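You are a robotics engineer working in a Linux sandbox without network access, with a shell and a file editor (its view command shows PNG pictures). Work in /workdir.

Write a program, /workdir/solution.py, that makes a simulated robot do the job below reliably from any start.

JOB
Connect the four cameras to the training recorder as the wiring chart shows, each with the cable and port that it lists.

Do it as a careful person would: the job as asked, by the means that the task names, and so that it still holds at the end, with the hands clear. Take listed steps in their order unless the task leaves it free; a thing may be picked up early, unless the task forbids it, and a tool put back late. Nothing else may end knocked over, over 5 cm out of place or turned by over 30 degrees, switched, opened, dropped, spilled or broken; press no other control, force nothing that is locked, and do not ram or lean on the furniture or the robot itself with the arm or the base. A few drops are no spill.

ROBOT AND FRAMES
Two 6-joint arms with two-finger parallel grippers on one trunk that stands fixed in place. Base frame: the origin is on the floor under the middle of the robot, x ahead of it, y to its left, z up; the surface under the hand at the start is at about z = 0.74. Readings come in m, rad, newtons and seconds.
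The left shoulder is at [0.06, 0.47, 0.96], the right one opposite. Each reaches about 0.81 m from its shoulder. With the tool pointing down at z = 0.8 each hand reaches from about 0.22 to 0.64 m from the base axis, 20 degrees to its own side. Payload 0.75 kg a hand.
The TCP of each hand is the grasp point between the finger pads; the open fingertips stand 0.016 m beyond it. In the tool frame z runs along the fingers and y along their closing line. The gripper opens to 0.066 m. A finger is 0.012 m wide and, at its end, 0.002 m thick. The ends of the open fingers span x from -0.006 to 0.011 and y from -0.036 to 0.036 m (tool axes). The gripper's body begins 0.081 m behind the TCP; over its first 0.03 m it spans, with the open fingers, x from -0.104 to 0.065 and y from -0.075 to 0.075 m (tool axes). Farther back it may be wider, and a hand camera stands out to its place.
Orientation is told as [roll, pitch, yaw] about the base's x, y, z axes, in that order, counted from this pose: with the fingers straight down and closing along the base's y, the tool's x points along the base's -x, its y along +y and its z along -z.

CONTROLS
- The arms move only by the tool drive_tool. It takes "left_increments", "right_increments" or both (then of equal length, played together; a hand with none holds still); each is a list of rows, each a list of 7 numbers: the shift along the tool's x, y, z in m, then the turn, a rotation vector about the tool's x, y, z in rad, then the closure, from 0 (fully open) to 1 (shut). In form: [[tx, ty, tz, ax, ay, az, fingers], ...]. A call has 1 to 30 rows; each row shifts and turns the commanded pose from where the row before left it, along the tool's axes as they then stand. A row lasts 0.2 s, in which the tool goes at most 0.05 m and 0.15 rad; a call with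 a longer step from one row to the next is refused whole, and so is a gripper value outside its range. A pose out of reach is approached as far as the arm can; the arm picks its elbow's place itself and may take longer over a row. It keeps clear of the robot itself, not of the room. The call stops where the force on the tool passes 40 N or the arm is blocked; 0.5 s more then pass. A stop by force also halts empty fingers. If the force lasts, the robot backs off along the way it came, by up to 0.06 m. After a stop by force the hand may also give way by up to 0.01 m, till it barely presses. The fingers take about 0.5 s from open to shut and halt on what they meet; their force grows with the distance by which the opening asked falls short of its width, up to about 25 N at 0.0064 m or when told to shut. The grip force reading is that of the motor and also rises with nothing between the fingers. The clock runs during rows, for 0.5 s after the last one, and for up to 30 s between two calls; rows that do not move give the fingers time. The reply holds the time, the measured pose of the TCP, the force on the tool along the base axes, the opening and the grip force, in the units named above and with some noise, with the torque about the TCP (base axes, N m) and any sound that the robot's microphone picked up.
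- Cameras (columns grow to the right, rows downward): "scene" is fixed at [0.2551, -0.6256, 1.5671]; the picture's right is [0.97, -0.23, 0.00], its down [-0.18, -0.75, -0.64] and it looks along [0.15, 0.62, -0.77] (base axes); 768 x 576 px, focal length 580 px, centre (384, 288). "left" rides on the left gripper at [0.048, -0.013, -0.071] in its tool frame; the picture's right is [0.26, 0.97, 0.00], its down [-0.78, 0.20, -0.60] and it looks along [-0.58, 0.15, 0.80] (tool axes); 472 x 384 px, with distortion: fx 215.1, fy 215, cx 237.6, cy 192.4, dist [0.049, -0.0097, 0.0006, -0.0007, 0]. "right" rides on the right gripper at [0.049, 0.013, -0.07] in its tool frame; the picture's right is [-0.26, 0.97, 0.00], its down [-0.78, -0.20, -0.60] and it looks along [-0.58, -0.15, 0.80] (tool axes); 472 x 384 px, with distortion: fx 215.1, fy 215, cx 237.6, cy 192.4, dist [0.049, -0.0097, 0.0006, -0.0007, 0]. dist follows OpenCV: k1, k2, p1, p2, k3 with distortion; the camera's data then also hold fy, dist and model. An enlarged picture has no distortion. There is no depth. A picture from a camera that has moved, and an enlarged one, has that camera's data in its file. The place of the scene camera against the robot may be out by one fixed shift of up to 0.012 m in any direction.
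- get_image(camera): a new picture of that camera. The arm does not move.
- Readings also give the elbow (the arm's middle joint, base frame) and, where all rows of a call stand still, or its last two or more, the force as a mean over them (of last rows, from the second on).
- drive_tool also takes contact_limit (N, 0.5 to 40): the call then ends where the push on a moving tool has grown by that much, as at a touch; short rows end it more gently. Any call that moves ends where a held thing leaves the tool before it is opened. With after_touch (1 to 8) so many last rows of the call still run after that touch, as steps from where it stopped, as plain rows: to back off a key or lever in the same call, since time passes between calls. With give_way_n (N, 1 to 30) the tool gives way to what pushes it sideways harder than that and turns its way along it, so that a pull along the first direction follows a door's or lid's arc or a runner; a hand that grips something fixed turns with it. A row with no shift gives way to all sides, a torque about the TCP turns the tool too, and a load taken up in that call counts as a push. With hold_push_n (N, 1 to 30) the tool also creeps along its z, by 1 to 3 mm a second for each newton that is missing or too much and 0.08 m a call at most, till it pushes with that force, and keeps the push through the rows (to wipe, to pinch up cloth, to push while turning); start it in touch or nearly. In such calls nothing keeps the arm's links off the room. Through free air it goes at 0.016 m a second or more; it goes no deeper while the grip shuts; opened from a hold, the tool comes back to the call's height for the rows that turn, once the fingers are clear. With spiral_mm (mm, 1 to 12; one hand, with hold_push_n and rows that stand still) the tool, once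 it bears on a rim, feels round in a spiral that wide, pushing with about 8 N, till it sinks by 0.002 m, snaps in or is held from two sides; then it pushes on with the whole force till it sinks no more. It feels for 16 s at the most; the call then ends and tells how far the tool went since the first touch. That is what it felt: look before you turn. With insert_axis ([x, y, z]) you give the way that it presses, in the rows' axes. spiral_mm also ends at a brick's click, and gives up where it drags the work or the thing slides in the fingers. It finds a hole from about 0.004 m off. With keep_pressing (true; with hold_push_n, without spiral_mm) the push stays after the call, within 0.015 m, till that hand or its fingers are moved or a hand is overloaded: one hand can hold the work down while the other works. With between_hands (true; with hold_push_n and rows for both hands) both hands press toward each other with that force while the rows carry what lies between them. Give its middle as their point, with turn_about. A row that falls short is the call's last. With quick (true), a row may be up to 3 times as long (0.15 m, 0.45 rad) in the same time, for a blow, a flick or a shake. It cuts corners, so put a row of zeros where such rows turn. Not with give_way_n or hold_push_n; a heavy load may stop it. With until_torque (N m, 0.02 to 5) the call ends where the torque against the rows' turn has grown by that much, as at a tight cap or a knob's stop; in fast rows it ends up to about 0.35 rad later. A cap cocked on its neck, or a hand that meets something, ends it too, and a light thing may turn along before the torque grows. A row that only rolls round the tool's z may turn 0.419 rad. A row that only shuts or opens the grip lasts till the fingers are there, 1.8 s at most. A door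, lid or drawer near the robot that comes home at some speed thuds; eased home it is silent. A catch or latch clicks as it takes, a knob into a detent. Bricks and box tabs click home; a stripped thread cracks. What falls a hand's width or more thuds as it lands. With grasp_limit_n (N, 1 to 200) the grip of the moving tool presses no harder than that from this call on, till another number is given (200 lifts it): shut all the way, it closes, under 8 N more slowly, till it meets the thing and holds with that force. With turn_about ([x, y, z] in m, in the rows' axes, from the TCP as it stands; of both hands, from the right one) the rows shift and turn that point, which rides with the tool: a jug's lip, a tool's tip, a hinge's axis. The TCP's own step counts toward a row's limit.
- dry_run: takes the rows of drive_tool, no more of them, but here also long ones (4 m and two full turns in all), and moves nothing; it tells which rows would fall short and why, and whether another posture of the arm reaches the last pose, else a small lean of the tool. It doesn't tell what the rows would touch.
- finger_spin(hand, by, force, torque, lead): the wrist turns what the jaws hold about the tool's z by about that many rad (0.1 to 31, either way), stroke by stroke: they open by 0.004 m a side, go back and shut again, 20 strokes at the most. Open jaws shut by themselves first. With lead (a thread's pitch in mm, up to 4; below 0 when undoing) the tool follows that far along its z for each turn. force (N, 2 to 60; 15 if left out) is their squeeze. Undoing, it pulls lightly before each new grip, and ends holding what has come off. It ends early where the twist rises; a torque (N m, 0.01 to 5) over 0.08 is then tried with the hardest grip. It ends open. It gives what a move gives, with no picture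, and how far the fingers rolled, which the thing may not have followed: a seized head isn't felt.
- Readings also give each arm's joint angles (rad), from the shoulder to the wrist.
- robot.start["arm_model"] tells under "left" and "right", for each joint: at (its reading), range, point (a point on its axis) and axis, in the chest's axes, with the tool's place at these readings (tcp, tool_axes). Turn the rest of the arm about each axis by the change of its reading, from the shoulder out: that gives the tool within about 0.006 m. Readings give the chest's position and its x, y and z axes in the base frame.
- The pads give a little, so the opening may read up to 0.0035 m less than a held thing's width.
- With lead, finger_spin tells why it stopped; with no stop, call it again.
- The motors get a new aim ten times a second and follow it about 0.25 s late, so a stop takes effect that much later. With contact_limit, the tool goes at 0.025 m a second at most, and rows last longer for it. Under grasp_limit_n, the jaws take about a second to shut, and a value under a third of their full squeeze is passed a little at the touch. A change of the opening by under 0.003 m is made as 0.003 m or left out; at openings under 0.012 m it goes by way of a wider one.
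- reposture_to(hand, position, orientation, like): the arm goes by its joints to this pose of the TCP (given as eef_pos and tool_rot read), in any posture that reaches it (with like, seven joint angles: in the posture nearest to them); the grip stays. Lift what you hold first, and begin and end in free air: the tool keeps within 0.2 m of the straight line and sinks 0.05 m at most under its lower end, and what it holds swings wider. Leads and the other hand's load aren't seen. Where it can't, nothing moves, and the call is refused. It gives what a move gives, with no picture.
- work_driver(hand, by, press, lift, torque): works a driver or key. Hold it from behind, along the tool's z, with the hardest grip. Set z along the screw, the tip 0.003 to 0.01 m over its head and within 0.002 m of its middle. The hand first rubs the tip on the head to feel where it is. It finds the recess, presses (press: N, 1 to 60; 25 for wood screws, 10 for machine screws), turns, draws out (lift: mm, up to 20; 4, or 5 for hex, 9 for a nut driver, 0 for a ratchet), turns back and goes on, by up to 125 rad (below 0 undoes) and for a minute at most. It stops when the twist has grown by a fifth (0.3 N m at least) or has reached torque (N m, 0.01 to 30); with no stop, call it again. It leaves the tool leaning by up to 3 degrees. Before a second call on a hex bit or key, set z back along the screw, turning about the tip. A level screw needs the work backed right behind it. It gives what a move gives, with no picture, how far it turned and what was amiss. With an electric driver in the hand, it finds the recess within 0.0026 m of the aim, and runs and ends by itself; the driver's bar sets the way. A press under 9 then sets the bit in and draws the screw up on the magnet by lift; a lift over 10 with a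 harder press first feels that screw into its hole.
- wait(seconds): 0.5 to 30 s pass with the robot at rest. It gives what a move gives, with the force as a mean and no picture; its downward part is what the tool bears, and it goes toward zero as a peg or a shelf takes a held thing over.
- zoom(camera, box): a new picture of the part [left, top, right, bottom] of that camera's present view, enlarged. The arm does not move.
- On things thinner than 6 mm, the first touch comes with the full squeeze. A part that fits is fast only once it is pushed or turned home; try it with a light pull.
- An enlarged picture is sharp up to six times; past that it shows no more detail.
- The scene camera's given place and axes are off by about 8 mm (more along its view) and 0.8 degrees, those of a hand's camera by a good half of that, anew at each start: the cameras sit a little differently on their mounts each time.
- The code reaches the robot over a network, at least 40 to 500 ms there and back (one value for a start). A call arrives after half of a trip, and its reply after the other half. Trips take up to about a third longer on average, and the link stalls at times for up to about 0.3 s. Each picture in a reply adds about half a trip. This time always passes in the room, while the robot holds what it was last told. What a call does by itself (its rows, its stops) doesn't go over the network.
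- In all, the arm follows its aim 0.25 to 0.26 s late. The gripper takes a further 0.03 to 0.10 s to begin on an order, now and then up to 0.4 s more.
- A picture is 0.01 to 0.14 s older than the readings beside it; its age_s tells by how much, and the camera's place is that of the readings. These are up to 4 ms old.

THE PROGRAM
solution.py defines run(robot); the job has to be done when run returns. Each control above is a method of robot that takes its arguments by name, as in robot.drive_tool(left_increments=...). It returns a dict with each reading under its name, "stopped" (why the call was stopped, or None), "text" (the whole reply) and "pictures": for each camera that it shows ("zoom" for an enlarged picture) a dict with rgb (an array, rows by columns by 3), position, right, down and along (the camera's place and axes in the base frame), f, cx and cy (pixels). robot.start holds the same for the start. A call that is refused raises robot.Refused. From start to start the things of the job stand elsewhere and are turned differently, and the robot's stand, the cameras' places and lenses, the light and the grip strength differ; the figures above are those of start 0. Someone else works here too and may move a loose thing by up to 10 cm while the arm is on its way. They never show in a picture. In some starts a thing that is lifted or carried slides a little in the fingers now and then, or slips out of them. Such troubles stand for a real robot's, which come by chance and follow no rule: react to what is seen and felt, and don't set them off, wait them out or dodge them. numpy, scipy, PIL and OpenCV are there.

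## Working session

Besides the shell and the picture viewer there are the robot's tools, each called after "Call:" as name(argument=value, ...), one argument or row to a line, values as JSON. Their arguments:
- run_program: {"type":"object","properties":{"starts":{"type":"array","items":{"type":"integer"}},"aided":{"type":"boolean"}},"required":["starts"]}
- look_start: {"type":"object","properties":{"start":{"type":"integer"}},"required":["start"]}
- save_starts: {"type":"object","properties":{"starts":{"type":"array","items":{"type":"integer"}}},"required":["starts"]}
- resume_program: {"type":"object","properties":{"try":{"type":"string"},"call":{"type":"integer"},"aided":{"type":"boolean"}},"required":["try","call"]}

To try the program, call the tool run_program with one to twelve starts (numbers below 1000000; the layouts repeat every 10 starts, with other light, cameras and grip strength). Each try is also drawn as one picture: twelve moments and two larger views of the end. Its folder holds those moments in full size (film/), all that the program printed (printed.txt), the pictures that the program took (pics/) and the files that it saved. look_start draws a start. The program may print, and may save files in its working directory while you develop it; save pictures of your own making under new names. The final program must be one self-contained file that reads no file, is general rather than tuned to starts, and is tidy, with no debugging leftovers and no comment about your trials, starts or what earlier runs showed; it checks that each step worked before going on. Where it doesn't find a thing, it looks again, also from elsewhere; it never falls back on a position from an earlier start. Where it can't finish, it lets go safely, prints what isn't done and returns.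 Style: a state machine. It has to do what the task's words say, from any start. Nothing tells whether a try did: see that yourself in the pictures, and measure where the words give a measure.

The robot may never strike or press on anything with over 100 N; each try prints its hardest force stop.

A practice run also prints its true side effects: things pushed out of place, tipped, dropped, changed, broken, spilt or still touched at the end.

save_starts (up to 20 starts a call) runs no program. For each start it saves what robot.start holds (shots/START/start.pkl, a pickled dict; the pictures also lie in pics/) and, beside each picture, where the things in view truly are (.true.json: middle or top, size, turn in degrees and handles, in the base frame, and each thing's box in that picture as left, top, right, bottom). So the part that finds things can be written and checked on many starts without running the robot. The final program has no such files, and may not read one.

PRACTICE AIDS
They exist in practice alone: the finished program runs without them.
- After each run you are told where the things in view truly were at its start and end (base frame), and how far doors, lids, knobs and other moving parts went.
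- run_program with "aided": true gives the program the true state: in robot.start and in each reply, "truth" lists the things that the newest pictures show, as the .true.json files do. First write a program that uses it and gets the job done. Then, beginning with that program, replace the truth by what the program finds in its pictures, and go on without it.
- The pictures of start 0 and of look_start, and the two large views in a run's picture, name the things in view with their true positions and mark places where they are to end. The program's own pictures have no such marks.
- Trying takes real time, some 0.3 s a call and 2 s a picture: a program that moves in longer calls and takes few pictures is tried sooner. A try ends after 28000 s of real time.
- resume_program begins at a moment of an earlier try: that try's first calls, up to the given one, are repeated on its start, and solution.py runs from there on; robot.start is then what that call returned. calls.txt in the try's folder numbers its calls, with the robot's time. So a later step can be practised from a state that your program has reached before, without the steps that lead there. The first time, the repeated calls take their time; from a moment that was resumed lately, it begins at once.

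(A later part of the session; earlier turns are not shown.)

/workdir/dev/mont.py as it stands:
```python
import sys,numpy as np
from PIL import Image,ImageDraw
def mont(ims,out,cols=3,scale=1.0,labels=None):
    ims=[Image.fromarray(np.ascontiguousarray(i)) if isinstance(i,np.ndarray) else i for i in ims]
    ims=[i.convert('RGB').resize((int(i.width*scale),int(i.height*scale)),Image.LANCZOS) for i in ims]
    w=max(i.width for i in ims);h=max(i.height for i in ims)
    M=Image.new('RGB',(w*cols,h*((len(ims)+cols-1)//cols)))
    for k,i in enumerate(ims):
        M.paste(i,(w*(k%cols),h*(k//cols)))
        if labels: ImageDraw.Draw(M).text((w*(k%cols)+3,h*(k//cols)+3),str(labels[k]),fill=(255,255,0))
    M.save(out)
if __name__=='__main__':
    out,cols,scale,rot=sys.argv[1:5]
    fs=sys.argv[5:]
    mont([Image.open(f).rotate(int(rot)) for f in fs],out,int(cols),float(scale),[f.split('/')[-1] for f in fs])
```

```bash
cd /workdir && cat src/40_models.py
```

```text
# ---------------------------------------------------------------- the fingers as seen

TIP_FRONT, TIP_BACK, TIP_Z = -2 * MM, 8 * MM, 16 * MM


def finger_corners(side, width, length):
    """A finger's wedge (tool frame): inner front, inner back, outer back and outer
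    front corner at its end, then the same that far up."""
    end = np.array([[TIP_FRONT, 0, TIP_Z], [TIP_BACK, 0, TIP_Z],
                    [TIP_BACK, 1.8 * MM, TIP_Z], [TIP_FRONT, 1.8 * MM, TIP_Z]])
    flare = np.array([[-0.331, 0.091, -1], [0.209, 0.091, -1], [0.209, 0.431, -1], [-0.331, 0.431, -1]])
    return (np.vstack([end, end + flare * length]) + Y * width / 2) * [1, side, 1]


def finger_model(width):
    def model(view, tool):
        lines = []
        for side in (1, -1):
            c = finger_corners(side, width, 22 * MM)
            lines += [(c[0], c[4], -X - side * Y), (c[0], c[1], Z - side * Y), (c[2], c[6], X + side * Y)]
        points, normals, _ = straight_edges(view, tool, lines, np.zeros_like(view.fingers))
        return [Edges(points, normals, 80 * np.log(view.grey + 10), 10)]
    return model


# ---------------------------------------------------------------- plugs

# A plug's frame lies where its boot meets its clear nose: x to the nose, z to the latch.
BOOT_LENGTH, BOOT_WIDTH, BOOT_HEIGHT = 23.3 * MM, 13.85 * MM, 11 * MM
NOSE_LENGTH, CONE_LENGTH = 13.5 * MM, 10 * MM
CONE_END, BOOT_MIDDLE, NOSE_TIP = -X * (BOOT_LENGTH + CONE_LENGTH), -X * BOOT_LENGTH / 2, X * NOSE_LENGTH
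LYING_Z = TABLE_Z + BOOT_HEIGHT / 2
VIVID = 0.27


def plug_solids():
    """Corner points of the boot, the cone behind it, the nose and a stub of cable."""
    signs = np.array([[a, b, c] for a in (1, -1) for b in (1, -1) for c in (1, -1)])
    arc = np.linspace(0, np.pi / 2, 5)
    octant = np.array([[np.cos(e) * np.cos(a), np.cos(e) * np.sin(a), np.sin(e)] for e in arc for a in arc])
    corner = np.array([BOOT_LENGTH, BOOT_WIDTH, BOOT_HEIGHT]) / 2 + (octant - 1) * 2 * MM
    boot = (corner[None] * signs[:, None]).reshape(-1, 3) - X * BOOT_LENGTH / 2
    nose = np.vstack([np.c_[np.full(4, x), signs[:4, 1:] * (np.array([5.87, 4.03]) - cut) * MM]
                      for x, cut in ((0, 0), (NOSE_LENGTH - 0.9 * MM, 0), (NOSE_LENGTH, 0.9))])
    circle = np.linspace(0, 2 * np.pi, 24, endpoint=False)

    def round_part(*rings):
        return np.vstack([np.c_[np.full(24, x), r * np.cos(circle), r * np.sin(circle)] for x, r in rings])

    end = -BOOT_LENGTH - CONE_LENGTH
    return (boot, round_part((-BOOT_LENGTH, 4.78 * MM), (end, 3.4 * MM)), nose,
            round_part((end, 2.7 * MM), (end - 6 * MM, 2.7 * MM)))


BOOT, CONE, NOSE, STUB = plug_solids()
FEELER, BENDS = lattice(np.arange(-24, 0, 2), [-1.5, 0, 1.5], [0]) * MM, np.arange(-40, 41, 4) * DEG
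FEELERS = np.array([FEELER @ turn(Z * bend).T for bend in BENDS])


def pitched(angle):
    """A plug's turn about the middle of its boot, nose down."""
    return Pose(BOOT_MIDDLE, turn(Y * angle)) @ Pose(-BOOT_MIDDLE)


def rolled(angle):
    """A plug's turn about its own length."""
    return Pose(R=turn(X * angle))


def on_edge(roll):
    """How much higher a plug lies for being rolled."""
    return -rolled(roll)(BOOT)[:, 2].min() - BOOT_HEIGHT / 2


def roll_of(plug):
    """How far a plug is rolled from lying flat."""
    return wrap(2 * np.arctan2(plug.R[2, 1], plug.R[2, 2])) / 2


def silhouette(view, pose, solid, spacing=3.5):
    """Points around a convex solid's outline, with their outward picture normals."""
    pixels = view.project(pose(solid))
    first = cv2.convexHull(np.float32(pixels), clockwise=False, returnPoints=False)[:, 0]
    second = np.roll(first, -1)
    sides = pixels[second] - pixels[first]
    lengths = np.linalg.norm(sides, axis=1) + 1e-9
    starts = np.r_[0, np.cumsum(lengths)]
    marks = np.arange(0, starts[-1], max(spacing, starts[-1] / 200))
    k = np.searchsorted(starts, marks, 'right') - 1
    share = ((marks - starts[k]) / lengths[k])[:, None]
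    return solid[first[k]] * (1 - share) + solid[second[k]] * share, unit(sides[k])[:, ::-1] * [1, -1]


def plug_model(cable, hidden, with_nose=True):
    def model(view, pose):
        tint = -np.real(view.chroma * np.exp(-1j * cable.hue))
        boot, cone, nose, stub = (view.mask(pose(solid)) for solid in (BOOT, CONE, NOSE, STUB))
        from_behind = pose.inverse(view.camera.t)[0] < 0
        parts = [(BOOT, cone if from_behind else cone | nose, tint, 4), (CONE, boot | stub, tint, 4)]
        if with_nose:
            parts.append((NOSE, boot | view.fingers, view.grey, 2.5))
        groups = []
        for solid, others, image, least in parts:
            points, normals = silhouette(view, pose, solid)
            pixels = view.project(pose(points))
            seen = view.inside(pixels) & (view.read(grow(others | hidden, 2), pixels, 1) < 0.5)
            groups.append(Edges(points[seen], normals[seen], image, least, either_way=solid is NOSE))
        return groups
    return model


def plug_evidence(view, cable):
    """1 where the cable's colour shows, -1 where it does not, less where something may hide it."""
    evidence = np.where(cable.pixels(view), 1.0, np.where(view.coloured, -0.3, -1.0))
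    return np.float32(np.where(view.fingers, 0, evidence))


def match_plug(view, evidence, pose, shift):
    """Slide the plug's outline over the evidence by up to shift (m): the best score
    (1 is perfect) and the pose there."""
    scale = view.scale(pose.t)
    shrink = min(1.0, 1500 / scale)
    solids = [view.project(pose(solid)) * shrink for solid in (BOOT, CONE, STUB, NOSE)]
    rim, slide = max(2, int(3 * MM * scale * shrink)), int(shift * scale * shrink) + 1
    corner = np.floor(np.vstack(solids).min(0)) - rim
    size = np.int32(np.vstack(solids).max(0) - corner) + rim + 2
    if size.max() > 400:
        return -1.0, pose
    masks = []
    for pixels in solids:
        masks.append(np.zeros(size[::-1], np.uint8))
        cv2.fillConvexPoly(masks[-1], cv2.convexHull(np.int32((pixels - corner) * 16)), 1, shift=4)
    boot, cone, stub, nose = (mask > 0 for mask in masks)
    body = boot | cone | stub
    if pose.inverse(view.camera.t)[0] > 0:
        body &= ~nose
    around = (grow(boot | cone, rim) | nose) & ~body & ~grow(stub, 1)
    template = np.float32(body / max(body.sum(), 1) - around / max(around.sum(), 1)) / 2
    warp = np.c_[np.eye(2) * shrink, slide - corner]
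    window = cv2.warpAffine(evidence, warp, tuple(map(int, size + 2 * slide)))
    _, score, _, best = cv2.minMaxLoc(cv2.matchTemplate(window, template, cv2.TM_CCORR))
    return score, pose.shifted(view.camera.R[:, :2] @ (np.array(best) - slide) / (shrink * scale))


def best_heading(view, evidence, middle, headings, shift):
    """The score and pose of the lying plug that best matches around a boot's middle."""
    score, pose = max((match_plug(view, evidence, level(middle, heading) @ Pose(X * BOOT_LENGTH / 2), shift)
                       for heading in headings), key=lambda match: match[0])
    return score, Pose(view.hit(view.project(pose.t), middle, Z), pose.R)


def trace_cable(view, evidence, plug, length):
    """Poses on the cable behind a lying plug, a centimetre apart and facing the way to the plug.
    The trace passes under other cables, and keeps off the way it has come."""
    poses, sure = [plug @ Pose(CONE_END)], 1
    while len(poses) <= min(length, sure + 4):
        points = poses[-1](FEELERS)
        found = view.read(evidence, view.project(points), -1)
        if len(poses) > 6:
            found = np.where(cKDTree([pose.t for pose in poses[:-4]]).query(points)[0] < 5 * MM, np.minimum(found, 0), found)
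        scores = found.mean(1) - 0.2 * np.abs(BENDS)
        if scores.max() < -0.6:
            break
        poses.append(poses[-1] @ level([0, 0, 0], BENDS[scores.argmax()]) @ Pose(-X * 0.01))
        sure = len(poses) if scores.max() > 0.1 else sure
    return poses[:sure]


def find_cable(view, cable, spot, reach):
    """The pose of a stretch of cable within reach to either side of a spot, or None."""
    evidence, stretch = plug_evidence(view, cable), (FEELER + X * 0.013) * [1, 1.5, 1]
    ways = [(spot @ level(Y * aside, bend), 10 * abs(aside) + 0.2 * abs(bend))
            for aside in np.arange(-reach, reach, 0.7 * MM) for bend in np.arange(-24, 25, 6) * DEG]
    score, way = max(((view.read(evidence, view.project(way(stretch)), -1).mean() - doubt, way)
                      for way, doubt in ways), key=lambda match: match[0])
    return way if score > 0.3 else None


def find_plugs(view, cable):
    """The lying plugs of a cable, as (score, pose)."""
    evidence = plug_evidence(view, cable)
    coloured = cv2.morphologyEx(np.uint8(evidence > 0), cv2.MORPH_CLOSE, np.ones((3, 3)))
    thickness = cv2.distanceTransform(coloured, cv2.DIST_L2, 5)
    peaks = np.argwhere((thickness > 2.5) & (thickness >= cv2.dilate(thickness, np.ones((7, 7)))))
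    tried, plugs = [], []
    for row, column in sorted(peaks, key=lambda peak: -thickness[tuple(peak)]):
        middle = view.hit([column, row], Z * LYING_Z, Z)
        if not 4.2 * MM < thickness[row, column] / view.scale(middle) < 13 * MM or len(tried) > 9:
            continue
        vivid = np.median(view.saturation[max(row - 3, 0):row + 4, max(column - 3, 0):column + 4]) > VIVID
        if vivid and all(np.linalg.norm(middle - other) > 13 * MM for other in tried):
            tried.append(middle)
            _, rough = best_heading(view, evidence, middle, np.arange(0, 360, 20) * DEG, 7 * MM)
            for heading in (rough.heading, rough.heading + np.pi):
                score, pose = best_heading(view, evidence, rough(BOOT_MIDDLE), heading + np.arange(-12, 13, 4) * DEG, 5 * MM)
                plugs.append((score - 0.04 * (5 - len(trace_cable(view, evidence, pose, 4))), pose))
    plugs.sort(key=lambda plug: -plug[0])
    return [(score, pose) for k, (score, pose) in enumerate(plugs) if score > 0.5
            and all(np.linalg.norm(pose(BOOT_MIDDLE) - other(BOOT_MIDDLE)) > 12 * MM for _, other in plugs[:k])]


def fit_plug(view, cable, rough, shift, span):
    """Measure a loose plug within shift (m) and span (degrees) of a rough pose. It may be rolled, or rest on cables."""
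    evidence, model, best = plug_evidence(view, cable), plug_model(cable, view.fingers), Fit(rough)
    for rise, pitch in ((0, 0), (7, 0), (7, 0.25), (7, -0.25), (16, 0), (16, 0.3), (-7, 0)):
        middle = view.hit(view.project(rough(BOOT_MIDDLE)), rough.t + Z * rise * MM, Z)
        score, pose = best_heading(view, evidence, middle, rough.heading + np.arange(-span, span + 1, 4) * DEG, shift)
        for roll in (0, 35, -35, 80) if score > 0.45 else ():
            fit = fit_edges(view, model, pose @ pitched(pitch) @ rolled(roll * DEG),
                            [0.01] * 3 + [0.2, 0.08, 0.2], (10, 7, 5, 3, 2, 2))
            best = fit if fit.count > 1.07 * best.count else best
        if best.share > 0.7:
            break
    return best


# ---------------------------------------------------------------- sockets

# A socket's frame lies in the middle of its mouth: x into it, z up.
HOLE, RIM, FRAME = np.array([12.9, 9.05]) * MM, 0.84 * MM, np.array([19.7, 18.15]) * MM
SOCKET_Z = TABLE_Z + 32 * MM


def rectangle(size, way=1):
    """The sides of a rectangle around a socket, as lines that face outward (way 1) or inward."""
    w, h = size / 2
    corners = np.array([[0, w, h], [0, -w, h], [0, -w, -h], [0, w, -h]])
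    return [(corners[i], corners[(i + 1) % 4], way * out) for i, out in enumerate((Z, -Y, -Z, Y))]


def socket_model(framed, hidden):
    def model(view, pose):
        points, normals, scale = straight_edges(view, pose, rectangle(HOLE + RIM), hidden)
        groups = [Edges(points, normals, view.grey, 2, twin=scale * RIM / 2)]
        if framed:
            points, normals, _ = straight_edges(view, pose, rectangle(FRAME, -1), hidden)
            groups.append(Edges(points, normals, view.grey, 4))
        return groups
    return model


def face_picture(view, pose, ys, zs, image=None, outside=0.0):
    """The face around a socket seen squarely; rows run down through zs, columns through ys."""
    y, z = np.meshgrid(ys, zs)
    pixels = view.project(pose(np.stack([0 * y, y, z], -1)))
    return view.read(view.grey if image is None else image, pixels, outside)


def masked_match(image, seen, template):
    """Normalised correlation over the seen pixels alone, and the share of the template that they cover."""
    def total(a, b):
        return cv2.matchTemplate(np.float32(a), np.float32(b), cv2.TM_CCORR).astype(float)

    image, ones = (image - image[seen].mean()) * seen if seen.any() else image * 0, np.ones_like(template)
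    count = np.maximum(total(seen, ones), 1)
    a, b = total(image, ones), total(seen, template)
    spread = (total(image ** 2, ones) - a ** 2 / count + 4 * count) * (total(seen, template ** 2) - b ** 2 / count)
    match = (total(image, template) - a * b / count) / np.sqrt(np.maximum(spread, 1e-3))
    return match, count / template.size


def match_sockets(view, pose, framed, hidden, reach, pitch=0.3 * MM):
    """Slide a socket's pattern over the face by up to reach (sideways, up and down):
    the places where it matches as (score, pose), the best first."""
    half = int(12 * MM / pitch)
    ys, zs = (np.arange(half + int(r / pitch), -half - int(r / pitch) - 1, -1) * pitch for r in reach)
    y, z = np.abs(np.meshgrid(*[np.arange(-half, half + 1) * pitch] * 2))

    def within(size):
        return (y < size[0] / 2) & (z < size[1] / 2)

    template = (within(FRAME) | (not framed)) - 0.5 * within(HOLE + 2 * RIM) - 0.5 * within(HOLE)
    match, cover = masked_match(face_picture(view, pose, ys, zs),
                                face_picture(view, pose, ys, zs, hidden, 1) < 0.01, template)
    score = np.float32(match * np.minimum(cover / 0.4, 1))
    peaks = np.argwhere((score > 0.55) & (score >= cv2.dilate(score, np.ones((half, half)))))
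    places = [(score[r, c], pose @ Pose([0, ys[c + half], zs[r + half]])) for r, c in peaks]
    return sorted(places, key=lambda place: -place[0])


# ---------------------------------------------------------------- writing

def lettering(ink, rows, columns):
    """The letters whose middles lie within those rows and columns of an ink picture, cut out and
    brought to a standard size; None if there are none or some may be hidden (not a number)."""
    unknown, zone = np.isnan(ink), np.s_[rows[0]:rows[1], columns[0]:columns[1]]
    if unknown[zone].mean() > 0.5:
        return None
    ground, peak = np.nanpercentile(ink[zone], [40, 98])
    if peak - ground < 25:
        return None
    ink = np.clip(np.nan_to_num((ink - ground) / (peak - ground)), 0, 1)
    _, labels, boxes, middles = cv2.connectedComponentsWithStats(np.uint8(ink > 0.5))
    height = rows[1] - rows[0]
    chosen = [k for k in range(1, len(boxes)) if boxes[k, 3] > 0.4 * height
              and rows[0] < middles[k, 1] < rows[1] and columns[0] < middles[k, 0] < columns[1]]
    if not chosen:
        return None
    letters = np.isin(labels, chosen)
    x, y, w, h = cv2.boundingRect(np.uint8(letters))
    surroundings = np.pad(unknown, ((1, 1), (h // 3, h // 3)))[y:y + h + 2, x:x + w + 2 * (h // 3)]
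    if h > 1.5 * height or surroundings.any() or min(x, y, ink.shape[1] - x - w, ink.shape[0] - y - h) == 0:
        return None
    cut = cv2.resize((ink * grow(letters, 1))[y:y + h, x:x + w], (64, 24), interpolation=cv2.INTER_AREA)
    cut = cv2.GaussianBlur(cut, (0, 0), 1.2).ravel()
    return unit(cut - cut.mean())


def socket_mark(view, pose, framed):
    """The number under a recorder's port, or the name over a camera's."""
    ys, zs = np.arange(120, -120, -1) * 0.4 * MM, (np.arange(40, -40, -1) * 0.4 + (-20 if framed else 25)) * MM
    face = face_picture(view, pose, ys, zs, np.where(view.fingers, np.nan, view.grey), np.nan)
    if framed:
        return lettering(face[14:], (6, 46), (95, 145))
    return lettering(255 - face, (15, 65), (15, 225))


def chart_rows(view):
    """The chart's rows as (camera's name, cable's hue, port's number), found by their coloured
    bars, and the angles by which those seem to slant."""
    wall, marks = Pose(view.camera.t + X * 0.4), np.arange(420, -420, -1) * MM
    channels = [face_picture(view, wall, marks, marks, np.where(view.fingers, np.nan, view.rgb[..., k]), np.nan)
                for k in range(3)]
    rgb = np.dstack(channels)
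    colour = np.nan_to_num(np.ptp(rgb / np.nanmedian(rgb / rgb.mean(2, keepdims=True), (0, 1)), axis=2))
    strong = np.uint8(colour > 0.25 * (np.nan_to_num(rgb.max(2)) + 20))
    rows, slants = [], []
    for outline in cv2.findContours(cv2.morphologyEx(strong, cv2.MORPH_CLOSE, np.ones((1, 21))),
                                    cv2.RETR_LIST, cv2.CHAIN_APPROX_SIMPLE)[0]:
        middle, (length, height), angle = cv2.minAreaRect(outline)
        if length < height:
            length, height, angle = height, length, angle - 90
        if length < 80 or not 3.5 < length / height < 10 or cv2.contourArea(outline) < 0.65 * length * height:
            continue
        slants.append(wrap(2 * angle * DEG) / 2)
        axes = turn(Z * slants[-1])[:2, :2] * [length / 160, height / 28]
        strip = cv2.warpAffine(rgb, np.c_[axes, middle - axes @ [220, 32]], (440, 64),
                               flags=cv2.INTER_LINEAR | cv2.WARP_INVERSE_MAP, borderValue=(np.nan,) * 3)
        paper = np.nanpercentile(strip[:, 305:330], 75, axis=(0, 1))
        ink = 255 - 255 * strip.max(2) / paper.max()
        name, number = lettering(ink[:, :138], (16, 48), (25, 135)), lettering(ink[:, 302:], (14, 50), (10, 90))
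        if name is not None and number is not None:
            rows.append((name, np.angle(np.nanmean(chroma(strip[20:44, 145:295] / paper))), number))
    return rows, slants
```

```bash
cd /workdir && cat src/20_arm.py src/30_vision.py
```

```text
# ---------------------------------------------------------------- arms

FULL_OPENING, FULL_SQUEEZE = 0.066, 200
JOINTS = [0, 1, 3, 4, 5, 6]
UPPER_ARM, UPPER_ARM_LEAN, FOREARM, WRIST_TO_TCP = 0.3059, 0.196, 0.3, 0.1997
LONGEST_REACH = 0.597
JOINT_STIFFNESS = np.array([172, 200, 270, 50, 100, 42])


class Chain:
    """Kinematics of one arm."""

    def __init__(self, model, chest):
        self.zero = np.array(model['at'])[JOINTS]
        self.limits = np.array(model['range'])[JOINTS]
        self.points = chest(np.array(model['point'])[JOINTS])
        self.axes = unit(np.array(model['axis'])[JOINTS] @ chest.R.T)
        self.tool = chest @ Pose(model['tcp'], orthonormal(np.array(model['tool_axes']).T))
        self.shoulder = self.points[1]

    def forward(self, q):
        """The tool's pose and its Jacobian."""
        R, t, axes, points = np.eye(3), np.zeros(3), [], []
        for axis, point, angle in zip(self.axes, self.points, q - self.zero):
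            axes.append(R @ axis)
            points.append(R @ point + t)
            joint = turn(axis * angle)
            t, R = t + R @ (point - joint @ point), R @ joint
        tool = Pose(t, R) @ self.tool
        return tool, np.vstack([np.cross(axes, tool.t - np.array(points)).T, np.transpose(axes)])

    def solve(self, pose, q):
        """The joint angles near q that give the pose, or None."""
        for _ in range(30):
            tool, J = self.forward(q)
            error = np.r_[pose.t - tool.t, turn_vector(pose.R @ tool.R.T)]
            if np.abs(error).max() < 1e-5:
                return q
            step = np.linalg.solve(J.T @ J + 1e-6 * np.eye(6), J.T @ error)
            q = q + step * min(1.0, 0.4 / np.abs(step).max())
        return None

    def elbow_up(self, pose, spare):
        """The joint angles for the pose, or None if it is out of easy reach or needs the wrist nearly straight."""
        x, y, z = pose(-Z * WRIST_TO_TCP) - self.shoulder
        length, azimuth, slope = np.linalg.norm([x, y, z]), np.arctan2(y, x), np.arctan2(np.hypot(x, y), z)
        if length > LONGEST_REACH - spare or np.hypot(x, y) < 0.12:
            return None
        upper = slope - np.arccos((UPPER_ARM ** 2 + length ** 2 - FOREARM ** 2) / (2 * UPPER_ARM * length))
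        fore = slope + np.arccos((FOREARM ** 2 + length ** 2 - UPPER_ARM ** 2) / (2 * FOREARM * length))
        R, way = (turn(Z * azimuth) @ turn(Y * fore)).T @ pose.R, np.sign(self.axes[0, 2])
        q = np.array([way * azimuth, upper - UPPER_ARM_LEAN, fore - upper + UPPER_ARM_LEAN,
                      way * np.arctan2(R[1, 2], R[0, 2]), np.arccos(np.clip(R[2, 2], -1, 1)),
                      way * np.arctan2(R[2, 1], -R[2, 0])])
        return q if q[4] > 0.08 and abs(q[3]) < 1.6 + 0.8 * q[4] else None

    def track(self, q, poses):
        """The joint angles from q on through the poses, or None."""
        path = [q]
        for pose in poses:
            path.append(self.solve(pose, path[-1]))
            if path[-1] is None:
                return None

    def swing(self, start, goal):
        """The tool's poses while all joints turn evenly from start to goal."""
        poses = [self.forward(q)[0] for q in np.linspace(start, goal, 7)]
        length, angle = 6 * np.max([a.distance(b) for a, b in zip(poses, poses[1:])], 0)
        count = int(max(length / 0.04, angle / 0.13, np.abs(goal - start).max() / 0.15)) + 1
        return [self.forward(q)[0] for q in np.linspace(start, goal, count + 1)[1:]]


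class Arm:
    """One arm with its gripper. Its joints are soft and stick within a band around their aim,
    so a fine move leads each joint by the edge of that band, and by more where it has to push.
    The joints really stand at their readings plus bias; the aim is told in terms of the readings."""

    def __init__(self, robot, side, readings):
        self.robot, self.side, self.readings = robot, side, readings
        self.sign = 1 if side == 'left' else -1
        chest = Pose(readings['chest position'], np.array(readings['chest axes']).T)
        self.chain = Chain(readings['arm_model'][side], chest)
        self.aim, self.bias = self.read_pose, np.zeros(6)
        self.closure = float(np.clip(1 - self.width / FULL_OPENING, 0, 1))
        self.upper_edge = np.array([3, 5, 7, 3, 0, 2]) * 1e-3
        self.shoulder_play = 0.074
        self.strain, self.heard = np.zeros(6), ''

    @property
    def read_pose(self):
        R = Rotation.from_euler('xyz', self.readings[self.side + '_tool_rot']).as_matrix()
        return Pose(self.readings[self.side + '_eef_pos'], R @ FINGERS_DOWN)

    def angles_for(self, read_pose):
        """The joints' readings that go with a pose near the present one."""
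        rough = np.array(self.readings[self.side + '_joint angles'])[JOINTS]
        fine = self.chain.solve(read_pose, rough)
        return rough if fine is None else fine

    @property
    def joints(self):
        return self.angles_for(self.read_pose) + self.bias

    @property
    def pose(self):
        return self.chain.forward(self.joints)[0]

    @property
    def width(self):
        return self.readings[self.side + '_width']

    @property
    def lead(self):
        """How far each joint's aim is ahead of the joint."""
        return self.angles_for(self.aim) - self.angles_for(self.read_pose)

    def posture(self, pose, spare=0.0):
        """The joint angles for the pose, or None if it leaves too little to spare of the reach or a joint's range."""
        q = self.chain.elbow_up(pose, spare)
        room = -1 if q is None else ((q - self.bias - self.chain.limits.T) * [[1], [-1]]).min()
        return q if room > 0.06 + 10 * spare else None

    def lever(self, q):
        return max(0.25, abs(self.chain.forward(q)[1][2, 1]))

    def band(self, q):
        """The width of each joint's band; the shoulder's grows with the arm's weight on it."""
        return np.array([0.005, self.shoulder_play * self.lever(q), 0.011, 0.004, 0.005, 0.004])

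    def aim_for(self, q):
        return self.chain.forward(q - self.bias + self.strain)[0]

    def drive(self, aims, rest=0, **options):
        """Pass through the aims, then rest for some rows; True if nothing stopped the arm."""
        aims = [pose for a, b in zip([self.aim] + aims, aims) for pose in a.line_to(b, 0.045, 0.14)]
        aims += (aims[-1:] or [self.aim]) * rest
        for first in range(0, len(aims), 30):
            rows = []
            for aim in aims[first:first + 30]:
                step = np.round(self.aim.step_to(aim), 4)
                rows.append([*map(float, step), self.closure])
                self.aim = self.aim.nudged(step)
            reply = self.robot.drive_tool(**{self.side + '_increments': rows}, **options)
            self.readings.update(reply)
            self.heard += reply.get('heard') or ''
            if reply['stopped'] or 'out of reach' in reply['text'] or self.aim.distance(self.read_pose)[0] > 0.06:
                self.aim, self.strain = self.read_pose, np.zeros(6)
                return False
        return True

    def open_to(self, width, rest=3):
        self.closure = round(float(np.clip(1 - width / FULL_OPENING, 0, 1)), 3)
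        self.drive([], rest)

    def pinch(self, force=FULL_SQUEEZE):
        self.closure = 1.0
        self.drive([], 5, grasp_limit_n=force)

    def relax(self):
        """Stop pushing: aim each joint at the middle of its band."""
        q, self.strain = self.joints, np.zeros(6)
        self.drive([self.aim_for(q + self.upper_edge - self.band(q) / 2)], 1)

    def follow(self, poses, force=np.zeros(3), at=np.zeros(3), rest=1):
        """Pass through the poses, pushing with a force at a point of the tool.
        Gives the joints' planned path, or None if the arm was stopped."""
        path, aims = self.chain.track(self.joints, poses), []
        if path is None:
            return None
        lead = np.clip(self.lead - self.strain, self.upper_edge - self.band(path[0]), self.upper_edge)
        tool, J = self.chain.forward(path[0])
        self.strain = J.T @ np.r_[force, np.cross(tool.R @ at, force)] / JOINT_STIFFNESS
        for step, q in zip(np.diff(path, axis=0), path[1:]):
            before, lead = lead, np.where(np.abs(step) > 2e-4, self.upper_edge - (step < 0) * self.band(q), lead)
            if not aims and np.abs(lead - before).max() > 0.02:
                aims.append(self.aim_for(path[0] + lead))
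            aims.append(self.aim_for(q + lead))
        return path if self.drive(aims, rest) else None

    def move(self, poses):
        """Follow the poses through free air, and learn from where the joints come to rest."""
        path = self.follow(poses)
        if path is not None:
            self.learn_band(path)
        return path is not None

    def glide(self, goal, stride=0.012):
        return self.move(self.pose.line_to(goal, stride, 0.08))

    def learn_band(self, path):
        """A joint that has surely moved one way at last rests at that edge of its band."""
        q, lead, steps = self.joints, self.lead, np.diff(path, axis=0)
        way, band = np.sign(steps[-1]), self.band(q)
        onward = np.cumprod(steps[::-1] * way > -2e-4, axis=0)
        run = (steps[::-1] * way * onward).sum(0)
        sure = (run > 0.004 + band / 3) | (onward[-1] > 0) & (run > 1e-3) & ((q - path[0]) * way > 2e-3)
        edge = np.where(sure, lead + (way < 0) * band, np.clip(self.upper_edge, lead, lead + band))
        if sure[1] and way[1] < 0:
            self.shoulder_play = np.clip(self.shoulder_play - 0.6 * (edge - self.upper_edge)[1] / self.lever(q), 0.03, 0.13)
            edge[1] = self.upper_edge[1]
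        self.upper_edge = np.clip(self.upper_edge + 0.75 * (edge - self.upper_edge), -0.05, 0.05)

    def place(self, goal, tolerance=1.2 * MM, tries=3):
        """Bring the tool's reading close to the goal; False if something stops it."""
        for _ in range(tries):
            if not self.glide(goal):
                return False
            length, angle = self.pose.distance(goal)
            if length < tolerance and angle < tolerance * 20:
                break
        return True


# ---------------------------------------------------------------- keeping clear

def lattice(xs, ys, zs):
    return np.stack(np.meshgrid(xs, ys, zs), -1).reshape(-1, 3)


GRIPPER = np.vstack([
    lattice([-30, 30], np.linspace(-75, 75, 7), [-75, -110]),
    lattice([-95], [-28, 0, 28], [-105]), lattice([-105], [-28, 0, 28], [-130]), lattice([-62], [-20, 20], [-90]),
    lattice([65], [-25, 0, 25], [-68, -92]), lattice([-42, 42], [-42, 0, 42], [-150, -200, -240]),
    *(lattice([-2 - 0.331 * up, 8 + 0.209 * up], [-14 - 0.43 * up, 14 + 0.43 * up], [16 - up]) for up in range(0, 57, 7))]) * MM
LADEN_GRIPPER = np.vstack([GRIPPER, [-0.02, 0, 0.024]])
STAND_X = 0.168
STAND = (Pose(), [-1, -1, 0], [STAND_X, 1, 0.89])


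def clearance(boxes, points):
    """How far the points stay out of the boxes, each given by a pose and two corners."""
    gaps = []
    for pose, low, high in boxes:
        local = (points - pose.t) @ pose.R
        gaps.append(np.maximum(low - local, local - high).max(1).min())
    return min(gaps)
# ---------------------------------------------------------------- pictures

def chroma(rgb):
    """Colour as a complex number whose angle is the hue."""
    red, green, blue = np.moveaxis(rgb, -1, 0)
    return (red - (green + blue) / 2) + 0.866j * (green - blue)


class View:
    """An enlarged (so undistorted) picture with its camera's pose."""

    def __init__(self, picture, white=np.ones(3)):
        axes = orthonormal(np.c_[picture['right'], picture['down'], picture['along']])
        self.camera = Pose(picture['position'], axes)
        self.f = picture['f']
        self.centre = np.array([picture['cx'], picture['cy']]) - 0.5
        self.rgb = picture['rgb'].astype(np.float32) / np.float32(white)
        self.grey = self.rgb.mean(2)
        self.size = np.array(self.grey.shape[::-1])
        self.chroma = chroma(self.rgb)
        self.saturation = np.abs(self.chroma) / (self.rgb.max(2) + 20)
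        self.coloured = self.saturation > 0.2
        self.fingers = np.zeros(self.grey.shape, bool)
        self.near_finger = self.fingers

    def project(self, points):
        local = self.camera.inverse(points)
        return local[..., :2] / np.maximum(local[..., 2:], 1e-3) * self.f + self.centre

    def ray(self, pixels):
        flat = (np.asarray(pixels, float) - self.centre) / self.f
        return np.concatenate([flat, np.ones(flat.shape[:-1] + (1,))], -1) @ self.camera.R.T

    def hit(self, pixels, point, normal):
        """Where the pixels' rays meet a plane."""
        rays = self.ray(pixels)
        return self.camera.t + rays * ((point - self.camera.t) @ normal / (rays @ normal))[..., None]

    def scale(self, point):
        """Pixels to a metre at that point."""
        return self.f / max(self.camera.inverse(point)[2], 0.01)

    def inside(self, pixels, margin=3):
        return ((pixels >= margin) & (pixels <= self.size - 1 - margin)).all(-1)

    def mask(self, *solids):
        """The outline of convex solids, each given by its corners."""
        image = np.zeros(self.grey.shape, np.uint8)
        for corners in solids:
            pixels = np.clip(self.project(corners), -4000, 4000)
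            cv2.fillConvexPoly(image, cv2.convexHull(np.int32(np.round(pixels))), 1)
        return image > 0

    def read(self, image, pixels, outside=0.0):
        pixels = np.float32(pixels)
        return map_coordinates(np.asarray(image, np.float32), [pixels[..., 1], pixels[..., 0]], order=1, cval=outside)


def grow(mask, pixels):
    size = 2 * max(1, int(round(pixels))) + 1
    return cv2.dilate(np.uint8(mask), cv2.getStructuringElement(cv2.MORPH_ELLIPSE, (size, size))) > 0


class Edges:
    """Model points where an image should rise along the given picture directions.
    A double edge rises twice, at twin pixels before and after the point."""

    def __init__(self, points, normals, image, least, twin=0.0, either_way=False):
        self.points, self.normals, self.image, self.least = points, normals, image, least
        self.twin, self.either_way = np.broadcast_to(twin, len(points)), either_way

    def search(self, view, pose, reach):
        """The pixels where the edges really are, and which of them were found."""
        pixels, normals = view.project(pose(self.points)), self.normals
        steps = np.arange(-reach - 3, reach + 3.01, 0.5)
        along = normals[:, None, ::-1] * [-1, 1]

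        def slope(shift):
            line = pixels[:, None] + normals[:, None] * (steps + shift[:, None])[..., None]
            line = np.clip(line, 1, view.size - 2)
            profile = np.mean([view.read(self.image, line + k * along) for k in (-1, 0, 1)], 0)
            rise = 2 * gaussian_filter1d(profile, 1.8, axis=1, order=1)
            return np.abs(rise) if self.either_way else np.maximum(rise, 0)

        rise = slope(self.twin)
        if self.twin.any():
            rise = (np.sqrt(rise) + np.sqrt(slope(-self.twin))) ** 2 / 4
        peak = (rise >= np.roll(rise, 1, 1)) & (rise >= np.roll(rise, -1, 1)) & (np.abs(steps) <= reach)
        score = np.where(peak, np.sqrt(rise) * np.exp(-0.4 * (steps / reach) ** 2), 0)
        rows, best = np.arange(len(pixels)), np.clip(score.argmax(1), 1, len(steps) - 2)
        before, top, after = (rise[rows, best + k] for k in (-1, 0, 1))
        offset = steps[best] + 0.25 * np.clip((after - before) / np.maximum(2 * top - before - after, 1e-6), -1, 1)
        return pixels + normals * offset[:, None], peak[rows, best] & (top > self.least)


def straight_edges(view, pose, lines, hidden, spacing=4.0):
    """Points and picture normals along lines given as (start, end, outward direction)."""
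    points, tangents, outward = [], [], []
    for start, end, out in lines:
        length = np.linalg.norm(np.diff(view.project(pose([start, end])), axis=0))
        for share in np.linspace(0.12, 0.88, int(np.clip(length / spacing, 3, 30))):
            points.append(start + (end - start) * share)
            tangents.append(unit(end - start))
            outward.append(out)
    points = np.array(points)
    pixels = view.project(pose(points))
    normals = unit(view.project(pose(points + np.array(tangents) * MM)) - pixels)[:, ::-1] * [-1, 1]
    across = ((view.project(pose(points + np.array(outward) * MM)) - pixels) * normals).sum(1)
    seen = view.inside(pixels) & (view.read(hidden, pixels, 1) < 0.5)
    return points[seen], (normals * np.sign(across)[:, None])[seen], np.abs(across)[seen] / MM


class Fit:
    """A model's pose as fitted to a picture: how many edge points agree, and what share."""

    def __init__(self, pose, count=0, share=0.0):
        self.pose, self.count, self.share = pose, count, share


def fit_edges(view, model, pose, spread, reaches, prior=None):
    """Move the pose until the edges that model(view, pose) gives lie on the picture's.
    spread holds how far (m, rad; own axes) the truth is likely to be from the prior."""
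    prior, stiffness, fit = prior or pose, np.diag(1 / np.square(spread)), Fit(pose)
    for reach in reaches:
        groups = [edges for edges in model(view, pose) if len(edges.points)]
        if not groups:
            return Fit(pose)
        targets, found = map(np.concatenate, zip(*(g.search(view, pose, reach) for g in groups)))
        points = np.concatenate([g.points for g in groups])[found]
        normals, targets = np.concatenate([g.normals for g in groups])[found], targets[found]
        if len(points) < 6:
            return Fit(pose)
        for width in (reach / 1.5, reach / 2.5, reach / 3, reach / 3):
            seen = view.camera.inverse @ pose
            local = seen(points)
            miss = ((targets - local[:, :2] / local[:, 2:] * view.f - view.centre) * normals).sum(1)
            pull = np.c_[normals, -(normals * local[:, :2]).sum(1) / local[:, 2]] * view.f / local[:, 2:] @ seen.R
            J = np.c_[pull, np.cross(points, pull)]
            weights = 1 / (1 + (miss / width) ** 2) ** 2 / max(1.0, width) ** 2
            pose = pose.nudged(np.linalg.solve(J.T * weights @ J + stiffness,
                                               J.T * weights @ miss + stiffness @ pose.step_to(prior)))
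        count = int((np.abs(miss) < 1.2).sum())
        fit = Fit(pose, count, count / len(found))
    return fit
```

```bash
cd /workdir && ls runs/039_start128 runs/039_start128/film | head -40; grep -n "inspect\|survey" runs/039_start128/dbg.txt | tail -30 | cut -c1-200; cat dev/xcommon.py | head -60; cat dev/lib.py | head -80
```

```text
runs/039_start128:
calls.txt
dbg.txt
film
film.png
log.pkl
pics
printed.txt
solution.py
v

runs/039_start128/film:
00_0s.png
01_45s.png
02_80s.png
03_122s.png
04_178s.png
05_219s.png
06_312s.png
07_388s.png
08_543s.png
09_746s.png
10_827s.png
11_949s.png
159:[167] survey left 0 -0.11 [('purple', 0, 0.251, -0.077, 76)]
176:[186] -- survey t 375 cpu 23
177:[188] survey left 0 0.11 [('orange', 0, 0.422, 0.168, -108), ('orange', 0.1, 0.463, 0.023, -76), ('green', 0, 0.474, 0.136, 4), ('red', 0.1, 0.267, 0.191, -68)]
178:[190] survey left 0 -0.11 [('purple', 0, 0.251, -0.077, 76)]
195:[209] -- survey t 418 cpu 27
196:[211] survey left 0 0.11 [('orange', 0, 0.231, 0.065, -144), ('orange', 0, 0.462, 0.013, -64), ('green', 0, 0.473, 0.136, 4), ('red', 0.5, 0.266, 0.19, -68)]
197:[213] survey left 0 -0.11 [('purple', 0, 0.251, -0.078, 76)]
230:[248] -- survey t 500 cpu 31
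231:[250] survey right 0 -0.11 [('orange', 0, 0.458, -0.197, 32), ('purple', 0, 0.248, -0.067, 76)]
232:[252] survey right 0 0.11 [('green', 1.1, 0.48, 0.152, 8), ('red', 0.0, 0.269, 0.205, -68)]
264:[284] -- survey t 568 cpu 36
265:[286] survey left 0 0.11 [('red', 0.1, 0.266, 0.191, -68)]
266:[288] survey left 0 -0.11 [('orange', 0.2, 0.46, -0.21, 32), ('purple', 0, 0.25, -0.076, 76)]
274:[306] -- survey t 618 cpu 39
275:[308] survey right 0 -0.11 [('orange', 0.5, 0.435, -0.227, 36), ('purple', 0, 0.248, -0.067, 76)]
276:[310] survey right 0 0.11 [('red', 0.2, 0.269, 0.205, -68)]
290:[325] -- survey t 652 cpu 41
291:[327] survey right 0 -0.11 [('orange', 6.0, 0.373, -0.239, 76), ('purple', 0, 0.248, -0.067, 76)]
292:[329] survey right 0 0.11 [('red', 0.2, 0.269, 0.205, -68)]
293:[331] survey right -0.1 0 [('red', 1.9, 0.267, 0.207, -68), ('purple', 0, 0.25, -0.065, 76)]
294:[333] survey right 0.08 0 []
295:[335] survey right 0 -0.34 [('orange', 0, 0.46, -0.308, 16)]
328:[367] -- survey t 730 cpu 45
329:[369] survey right 0 -0.11 [('purple', 0, 0.248, -0.067, 76)]
330:[371] survey right 0 0.11 [('red', 0.2, 0.27, 0.204, -68)]
362:[404] -- survey t 804 cpu 48
363:[406] survey left 0 0.11 []
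364:[408] survey left 0 -0.11 [('purple', 0, 0.25, -0.075, 76)]
408:[456] -- survey t 904 cpu 51
409:[456] -- inspect t 904 cpu 51


def overlay(view,name,plugs=(),socket=None,S=1.5):
    im=cv2.resize(np.uint8(np.clip(view.rgb,0,255)),None,fx=S,fy=S,interpolation=cv2.INTER_CUBIC)
    px=lambda P:np.int32(((view.project(P)+0.5)*S-0.5)*16)
    for plug in plugs:
        for s in(BOOT,CONE,NOSE): cv2.polylines(im,[cv2.convexHull(px(plug(s)))],True,(0,0,255),1,cv2.LINE_AA,4)
    if socket is not None:
        for sz in(HOLE,HOLE+2*RIM): cv2.polylines(im,[px(socket(np.array([l[0] for l in rectangle(sz)])))],True,(255,0,0),1,cv2.LINE_AA,4)
    cv2.imwrite(name+'.jpg',im[::-1,::-1,::-1])
def fmt(p): return f'{np.round(p.t*1e3,1)} ypr {np.round(Rotation.from_matrix(p.R).as_euler("ZYX",degrees=True),1)}'
import pickle,glob,sys,os,json
import numpy as np,cv2
np.set_printoptions(precision=1,suppress=True,linewidth=220)
src=''.join(open(f).read() for f in sorted(glob.glob('/workdir/src/*.py')))
exec(compile(src,'src','exec'),globals())
exec(open('/workdir/dev/xcommon.py').read(),globals())
sys.path.insert(0,'/workdir/dev')
from mont import mont
def load(run):
    d=glob.glob(f'/workdir/runs/{run}*')[0]
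    return pickle.load(open(d+"/log.pkl","rb"))[:2]
def pic(reply,cam='zoom'):
    p=dict(reply['pictures'][cam])
    if isinstance(p['rgb'],bytes): p['rgb']=cv2.imdecode(np.frombuffer(p['rgb'],np.uint8),1)
    return p
def views(run):
    """(index, side, View with fingers/tool) for each zoom of a run; calibrations are redone."""
    start,log=load(run); rd=dict(start)
    class Rb:
        def zoom(s,camera,box): return {'pictures':{'zoom':pic(s.e[3])}}
    rb=Rb(); rb.start=start; H={s:Hand(rb,s,rd) for s in('left','right')}; done=set(); out=[]
    for i,e in enumerate(log):
        if e[1]: continue
        if e[0]=='zoom' and e[2]['camera']!='scene':
            rb.e=e; h=H[e[2]['camera']]
            if h.side not in done:
                if h.calibrate(): done.add(h.side)
            out.append((i+1,h.side,(lambda h=h,e=e,r=dict(rd),o=h.offset,w=h.white:_look(rb,h,e,r,o,w))))
        elif e[0]!='dry_run': rd.update(e[3])
    return out,H
def _look(rb,h,e,r,o,w):
    rb.e=e; h.readings=r; h.offset,h.white=o,w
    return h.look(np.array([.4,0,.75]),2)
dbg=say=shot=checkpoint=lambda *a,**k:None
import io as _io
class _U(pickle.Unpickler):
    def persistent_load(s,n): return globals()[n]
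def snap(run,idx=None):
    d=glob.glob(f'/workdir/runs/{run}*')[0]
    start,log,snaps=pickle.load(open(d+'/log.pkl','rb'))
    k=sorted(snaps)[0] if idx is None else idx
    return _U(_io.BytesIO(snaps[k][1])).load()
class Replay:
    """view(i): the View of call i with the calibration of the last snapshot before it; .job is that snapshot."""
    def __init__(s,run):
        s.dir=glob.glob(f'/workdir/runs/{run}*')[0]
        s.start,s.log,s.snaps=pickle.load(open(s.dir+'/log.pkl','rb'))
        s.lines=[(int(l[1:l.index(']')]),l[l.index(']')+1:].strip()) for l in open(s.dir+'/dbg.txt') if l.startswith('[')]
        s.base=s.lines[0][0] if s.lines[0][1].startswith('-- survey') or s.lines[0][1].startswith('-- inspect') else 0
    def zoom(s,camera,box): return {'pictures':{'zoom':pic(s.e[3])}}
    def view(s,i):
        k=max(k for k in s.snaps if k<=i); s.job=_U(_io.BytesIO(s.snaps[k][1])).load()
        for h in s.job.hands:
            if isinstance(h.offset,np.ndarray): h.offset=Pose(h.offset)
        rd=s.job.hand.readings
        for e in s.log[k-s.base:i-s.base]:
            if e[0]!='zoom': rd.update(e[3])
        s.e=s.log[i-1-s.base]; s.hand=[h for h in s.job.hands if h.side==s.e[2]['camera']][0]; s.hand.robot=s
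        return s.hand.look(np.array([.4,0,.75]),2)
    def cable(s,i):
        import re
        t=[t for n,t in s.lines if n<=i and re.match(r'## (pick|tug)|grasp',t)][-1]
        return [c for c in s.job.cables if c.name in t][0]
def unfmt(t):
    import re
    a,b=[np.array(x.split(),float) for x in re.findall(r'\[([^\]]*)\]',t)[-2:]]
    return Pose(a/1e3,Rotation.from_euler('ZYX',b,degrees=True).as_matrix())
```

View /workdir/runs/039_start128/film.png

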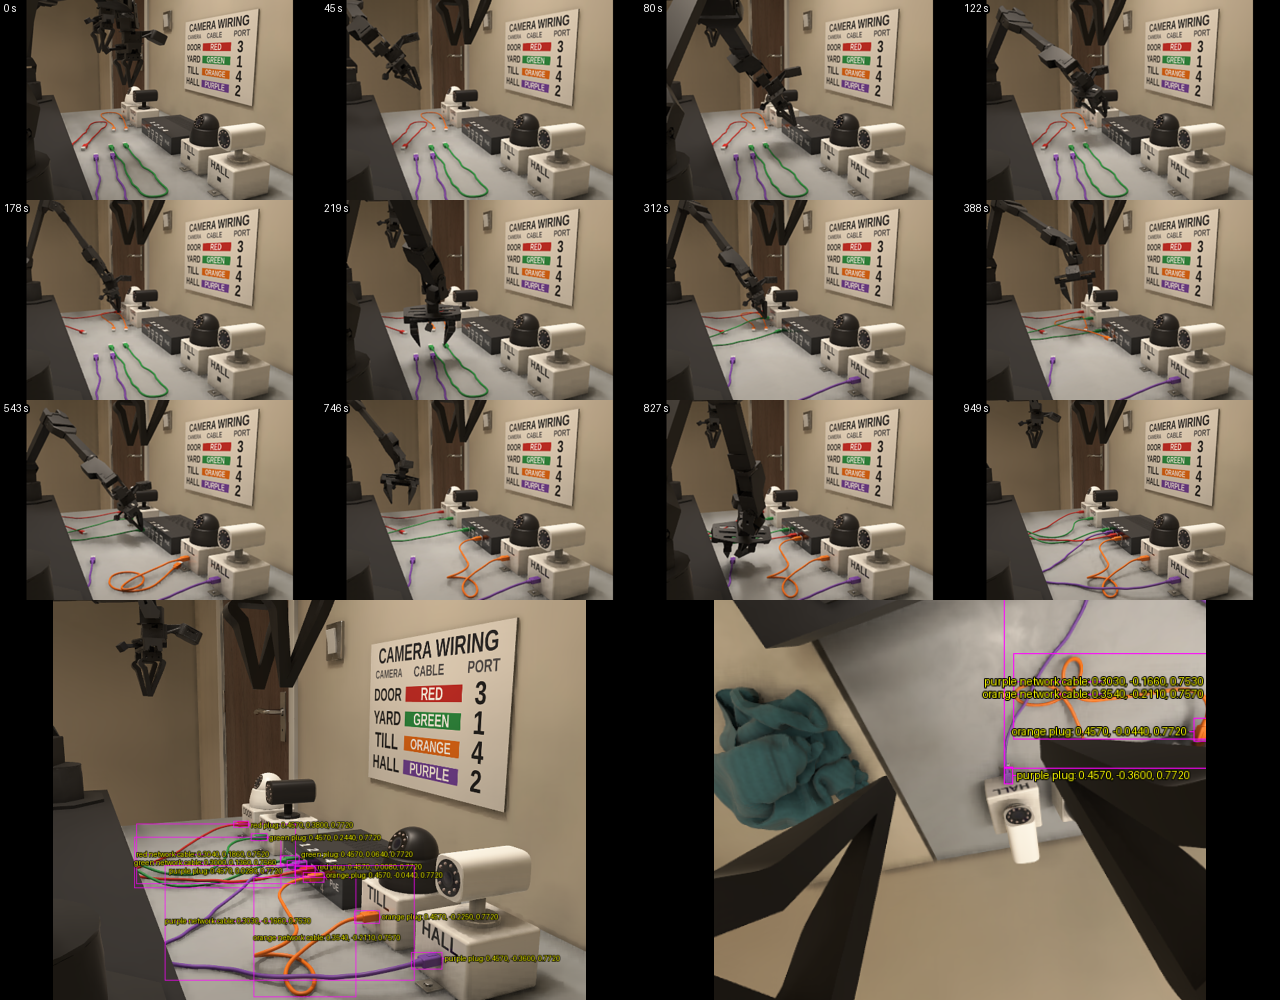

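```bash
cd /workdir && python3 dev/brief.py 039_start128 | cut -c1-180 | head -80; tail -12 runs/039_start128/dbg.txt | cut -c1-200
```

```text
== 039_start128
62 Rc L (21,0,-9) d21 [.24 .028] -116 g l e HOME
98 Pc R (21,0,0) d21 [.311 -.067] 80 g l e HOME
133 Gc L (25,-30,-9) d25 [.321 .016] 88 g l e HOME
167 Oc L (25,15,0) r [.377 .184] -108 g l >(35.-10.-9.)
190 Oc L (-5,0,9) r [.422 .168] -108 g l >(31.-4.-6.)
214 Oc R (25,-42,-9) d25 [.231 .065] -144 g l e HOME
253 Gp L (40,-30,9) d40 [.48 .152] 8 g l e HOME
289 tug Op R 7 (8,0,0) [.46 -.21] 36. w.0037 >(39.-18.6.)
310 Op R (25,0,-9) d25 [.435 -.227] 36 g l
335 Op R (32,-15,0) d32 [.46 -.308] 16 g l e HOME
372 Rp L (32,-15,-9) d32 [.27 .204] -68 g l e HOME
409 Pp R (32,15,9) d32 [.25 -.075] 76 g l e not home [.7 6.6 3.7] e HOME INSPECT
[454] ## home the purple cable's recorder port [14.7 -0.4  0.7] face 1.4
[456] -- survey t 904 cpu 51
[456] -- inspect t 904 cpu 51
[459] shows the purple cable's camera 0.93
[462] shows the orange cable's camera 0.67
[465] shows the orange cable's recorder port 0.68
[465] shows the red cable's recorder port 0.68
[469] shows the green cable's recorder port 0.77
[469] shows the purple cable's recorder port 0.77
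[472] shows the green cable's camera 0.92
[475] shows the red cable's camera 0.9
[475] -- finish t 944 cpu 52
```

```bash
cd /workdir && cat dev/logwrap.py | head -70; grep -l "still touched" runs/*/printed.txt 2>/dev/null | head; ls runs/039_start128/v | tail -12; cat runs/039_start128/printed.txt | tail -3 | cut -c1-300
```

```text
# ---- development wrapper
import pickle as _pk, time as _tm, io as _io, glob as _gl, copy as _cp, os as _os
np.set_printoptions(precision=3,suppress=True,linewidth=250,legacy='1.25')
class _Log:
    def __init__(s,r): s.r=r; s.start=r.start; s.Refused=r.Refused; s.log=[]; s.base=0; s.snaps={}
    def __getattr__(s,n):
        if n.startswith('__'): raise AttributeError(n)
        f=getattr(s.r,n)
        def g(**k):
            try: o=f(**k)
            except s.Refused as e:
                dbg('REFUSED',n,e); raise
            q={a:b for a,b in o.items() if a not in('pictures','text')}
            q['pictures']={c:{**p,'rgb':cv2.imencode('.png',p['rgb'])[1].tobytes()} for c,p in o.get('pictures',{}).items()}
            s.log.append((n,'',k,q))
            if o.get('stopped'): dbg('   [stopped]',o['stopped'][:150])
            for l in o.get('text','').split('\n'):
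                if any(w in l for w in('sound','heard','click','thud','microphone','short','reach')): dbg('   [text]',l[:200])
            return o
        return g
_LOG=None
def _n(): return _LOG.base+len(_LOG.log) if _LOG else 0
def dbg(*a):
    with open('dbg.txt','a') as f: print(f'[{_n()}]',*a,file=f)
def say(*a): dbg('##',*a)
def shot(view,name,*plugs,socket=None):
    _os.makedirs('v',exist_ok=True); overlay(view,f'v/{_n():04d}_{name}',plugs,socket)
def checkpoint(job,state):
    dbg('--',state.__name__,'t',round(job.hand.readings['time_s']),'cpu',round(_tm.process_time()))
    if state.__name__ in('survey','inspect'):
        keep=job.views,job.pick; job.views,job.pick=[],None
        for h in job.hands: h.robot=None
        rd=job.hand.readings; rd.pop('pictures',None)
        _LOG.snaps[_n()]=(state.__name__,_flat(job))
        for h in job.hands: h.robot=_LOG
        job.views,job.pick=keep
class _P(_pk.Pickler):
    def persistent_id(s,o): return o.__name__ if isinstance(o,type) and o.__name__ in globals() and globals()[o.__name__] is o and o.__module__==Job.__module__ else None
    def reducer_override(s,o):
        if type(o).__module__==Job.__module__ and not isinstance(o,type): return (object.__new__,(type(o),),o.__dict__)
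        return NotImplemented
class _U(_pk.Unpickler):
    def persistent_load(s,n): return globals()[n]
def _flat(o):
    b=_io.BytesIO(); _P(b).dump(o); return b.getvalue()
_run=run
def run(robot):
    global _LOG
    _LOG=r=_Log(robot)
    try:
        if 'RESUME' in globals():
            for RES in RESUME:
                start,log,snaps=_pk.load(open(_gl.glob(f'/workdir/runs/{RES[0]}*')[0]+'/log.pkl','rb'))
                if abs(_U(_io.BytesIO(snaps[RES[1]][1])).load().hand.readings['time_s']-robot.start['time_s'])<1.5: break
            else: raise SystemExit('no snapshot')
            r.start=start; r.base=RES[1]; name,flat=snaps[RES[1]]
            job=Job(r); old=_U(_io.BytesIO(flat)).load(); job.__dict__.update(old.__dict__)
            for h in job.hands:
                h.robot=r
                if isinstance(h.offset,np.ndarray): h.offset=Pose(h.offset)
            state=getattr(job,name)
            if 'resumed' in globals(): state=resumed(job) or None
            while state:
                checkpoint(job,state); state=state()
        else: _run(r)
    finally: _pk.dump((r.start,r.log,r.snaps),open('log.pkl','wb'))
0425_held.jpg
0427_align.jpg
0437_stuck.jpg
0441_align.jpg
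0441_held.jpg
0443_align.jpg
0459_inspect.jpg
0462_inspect.jpg
0465_inspect.jpg
0469_inspect.jpg
0472_inspect.jpg
0475_inspect.jpg
```

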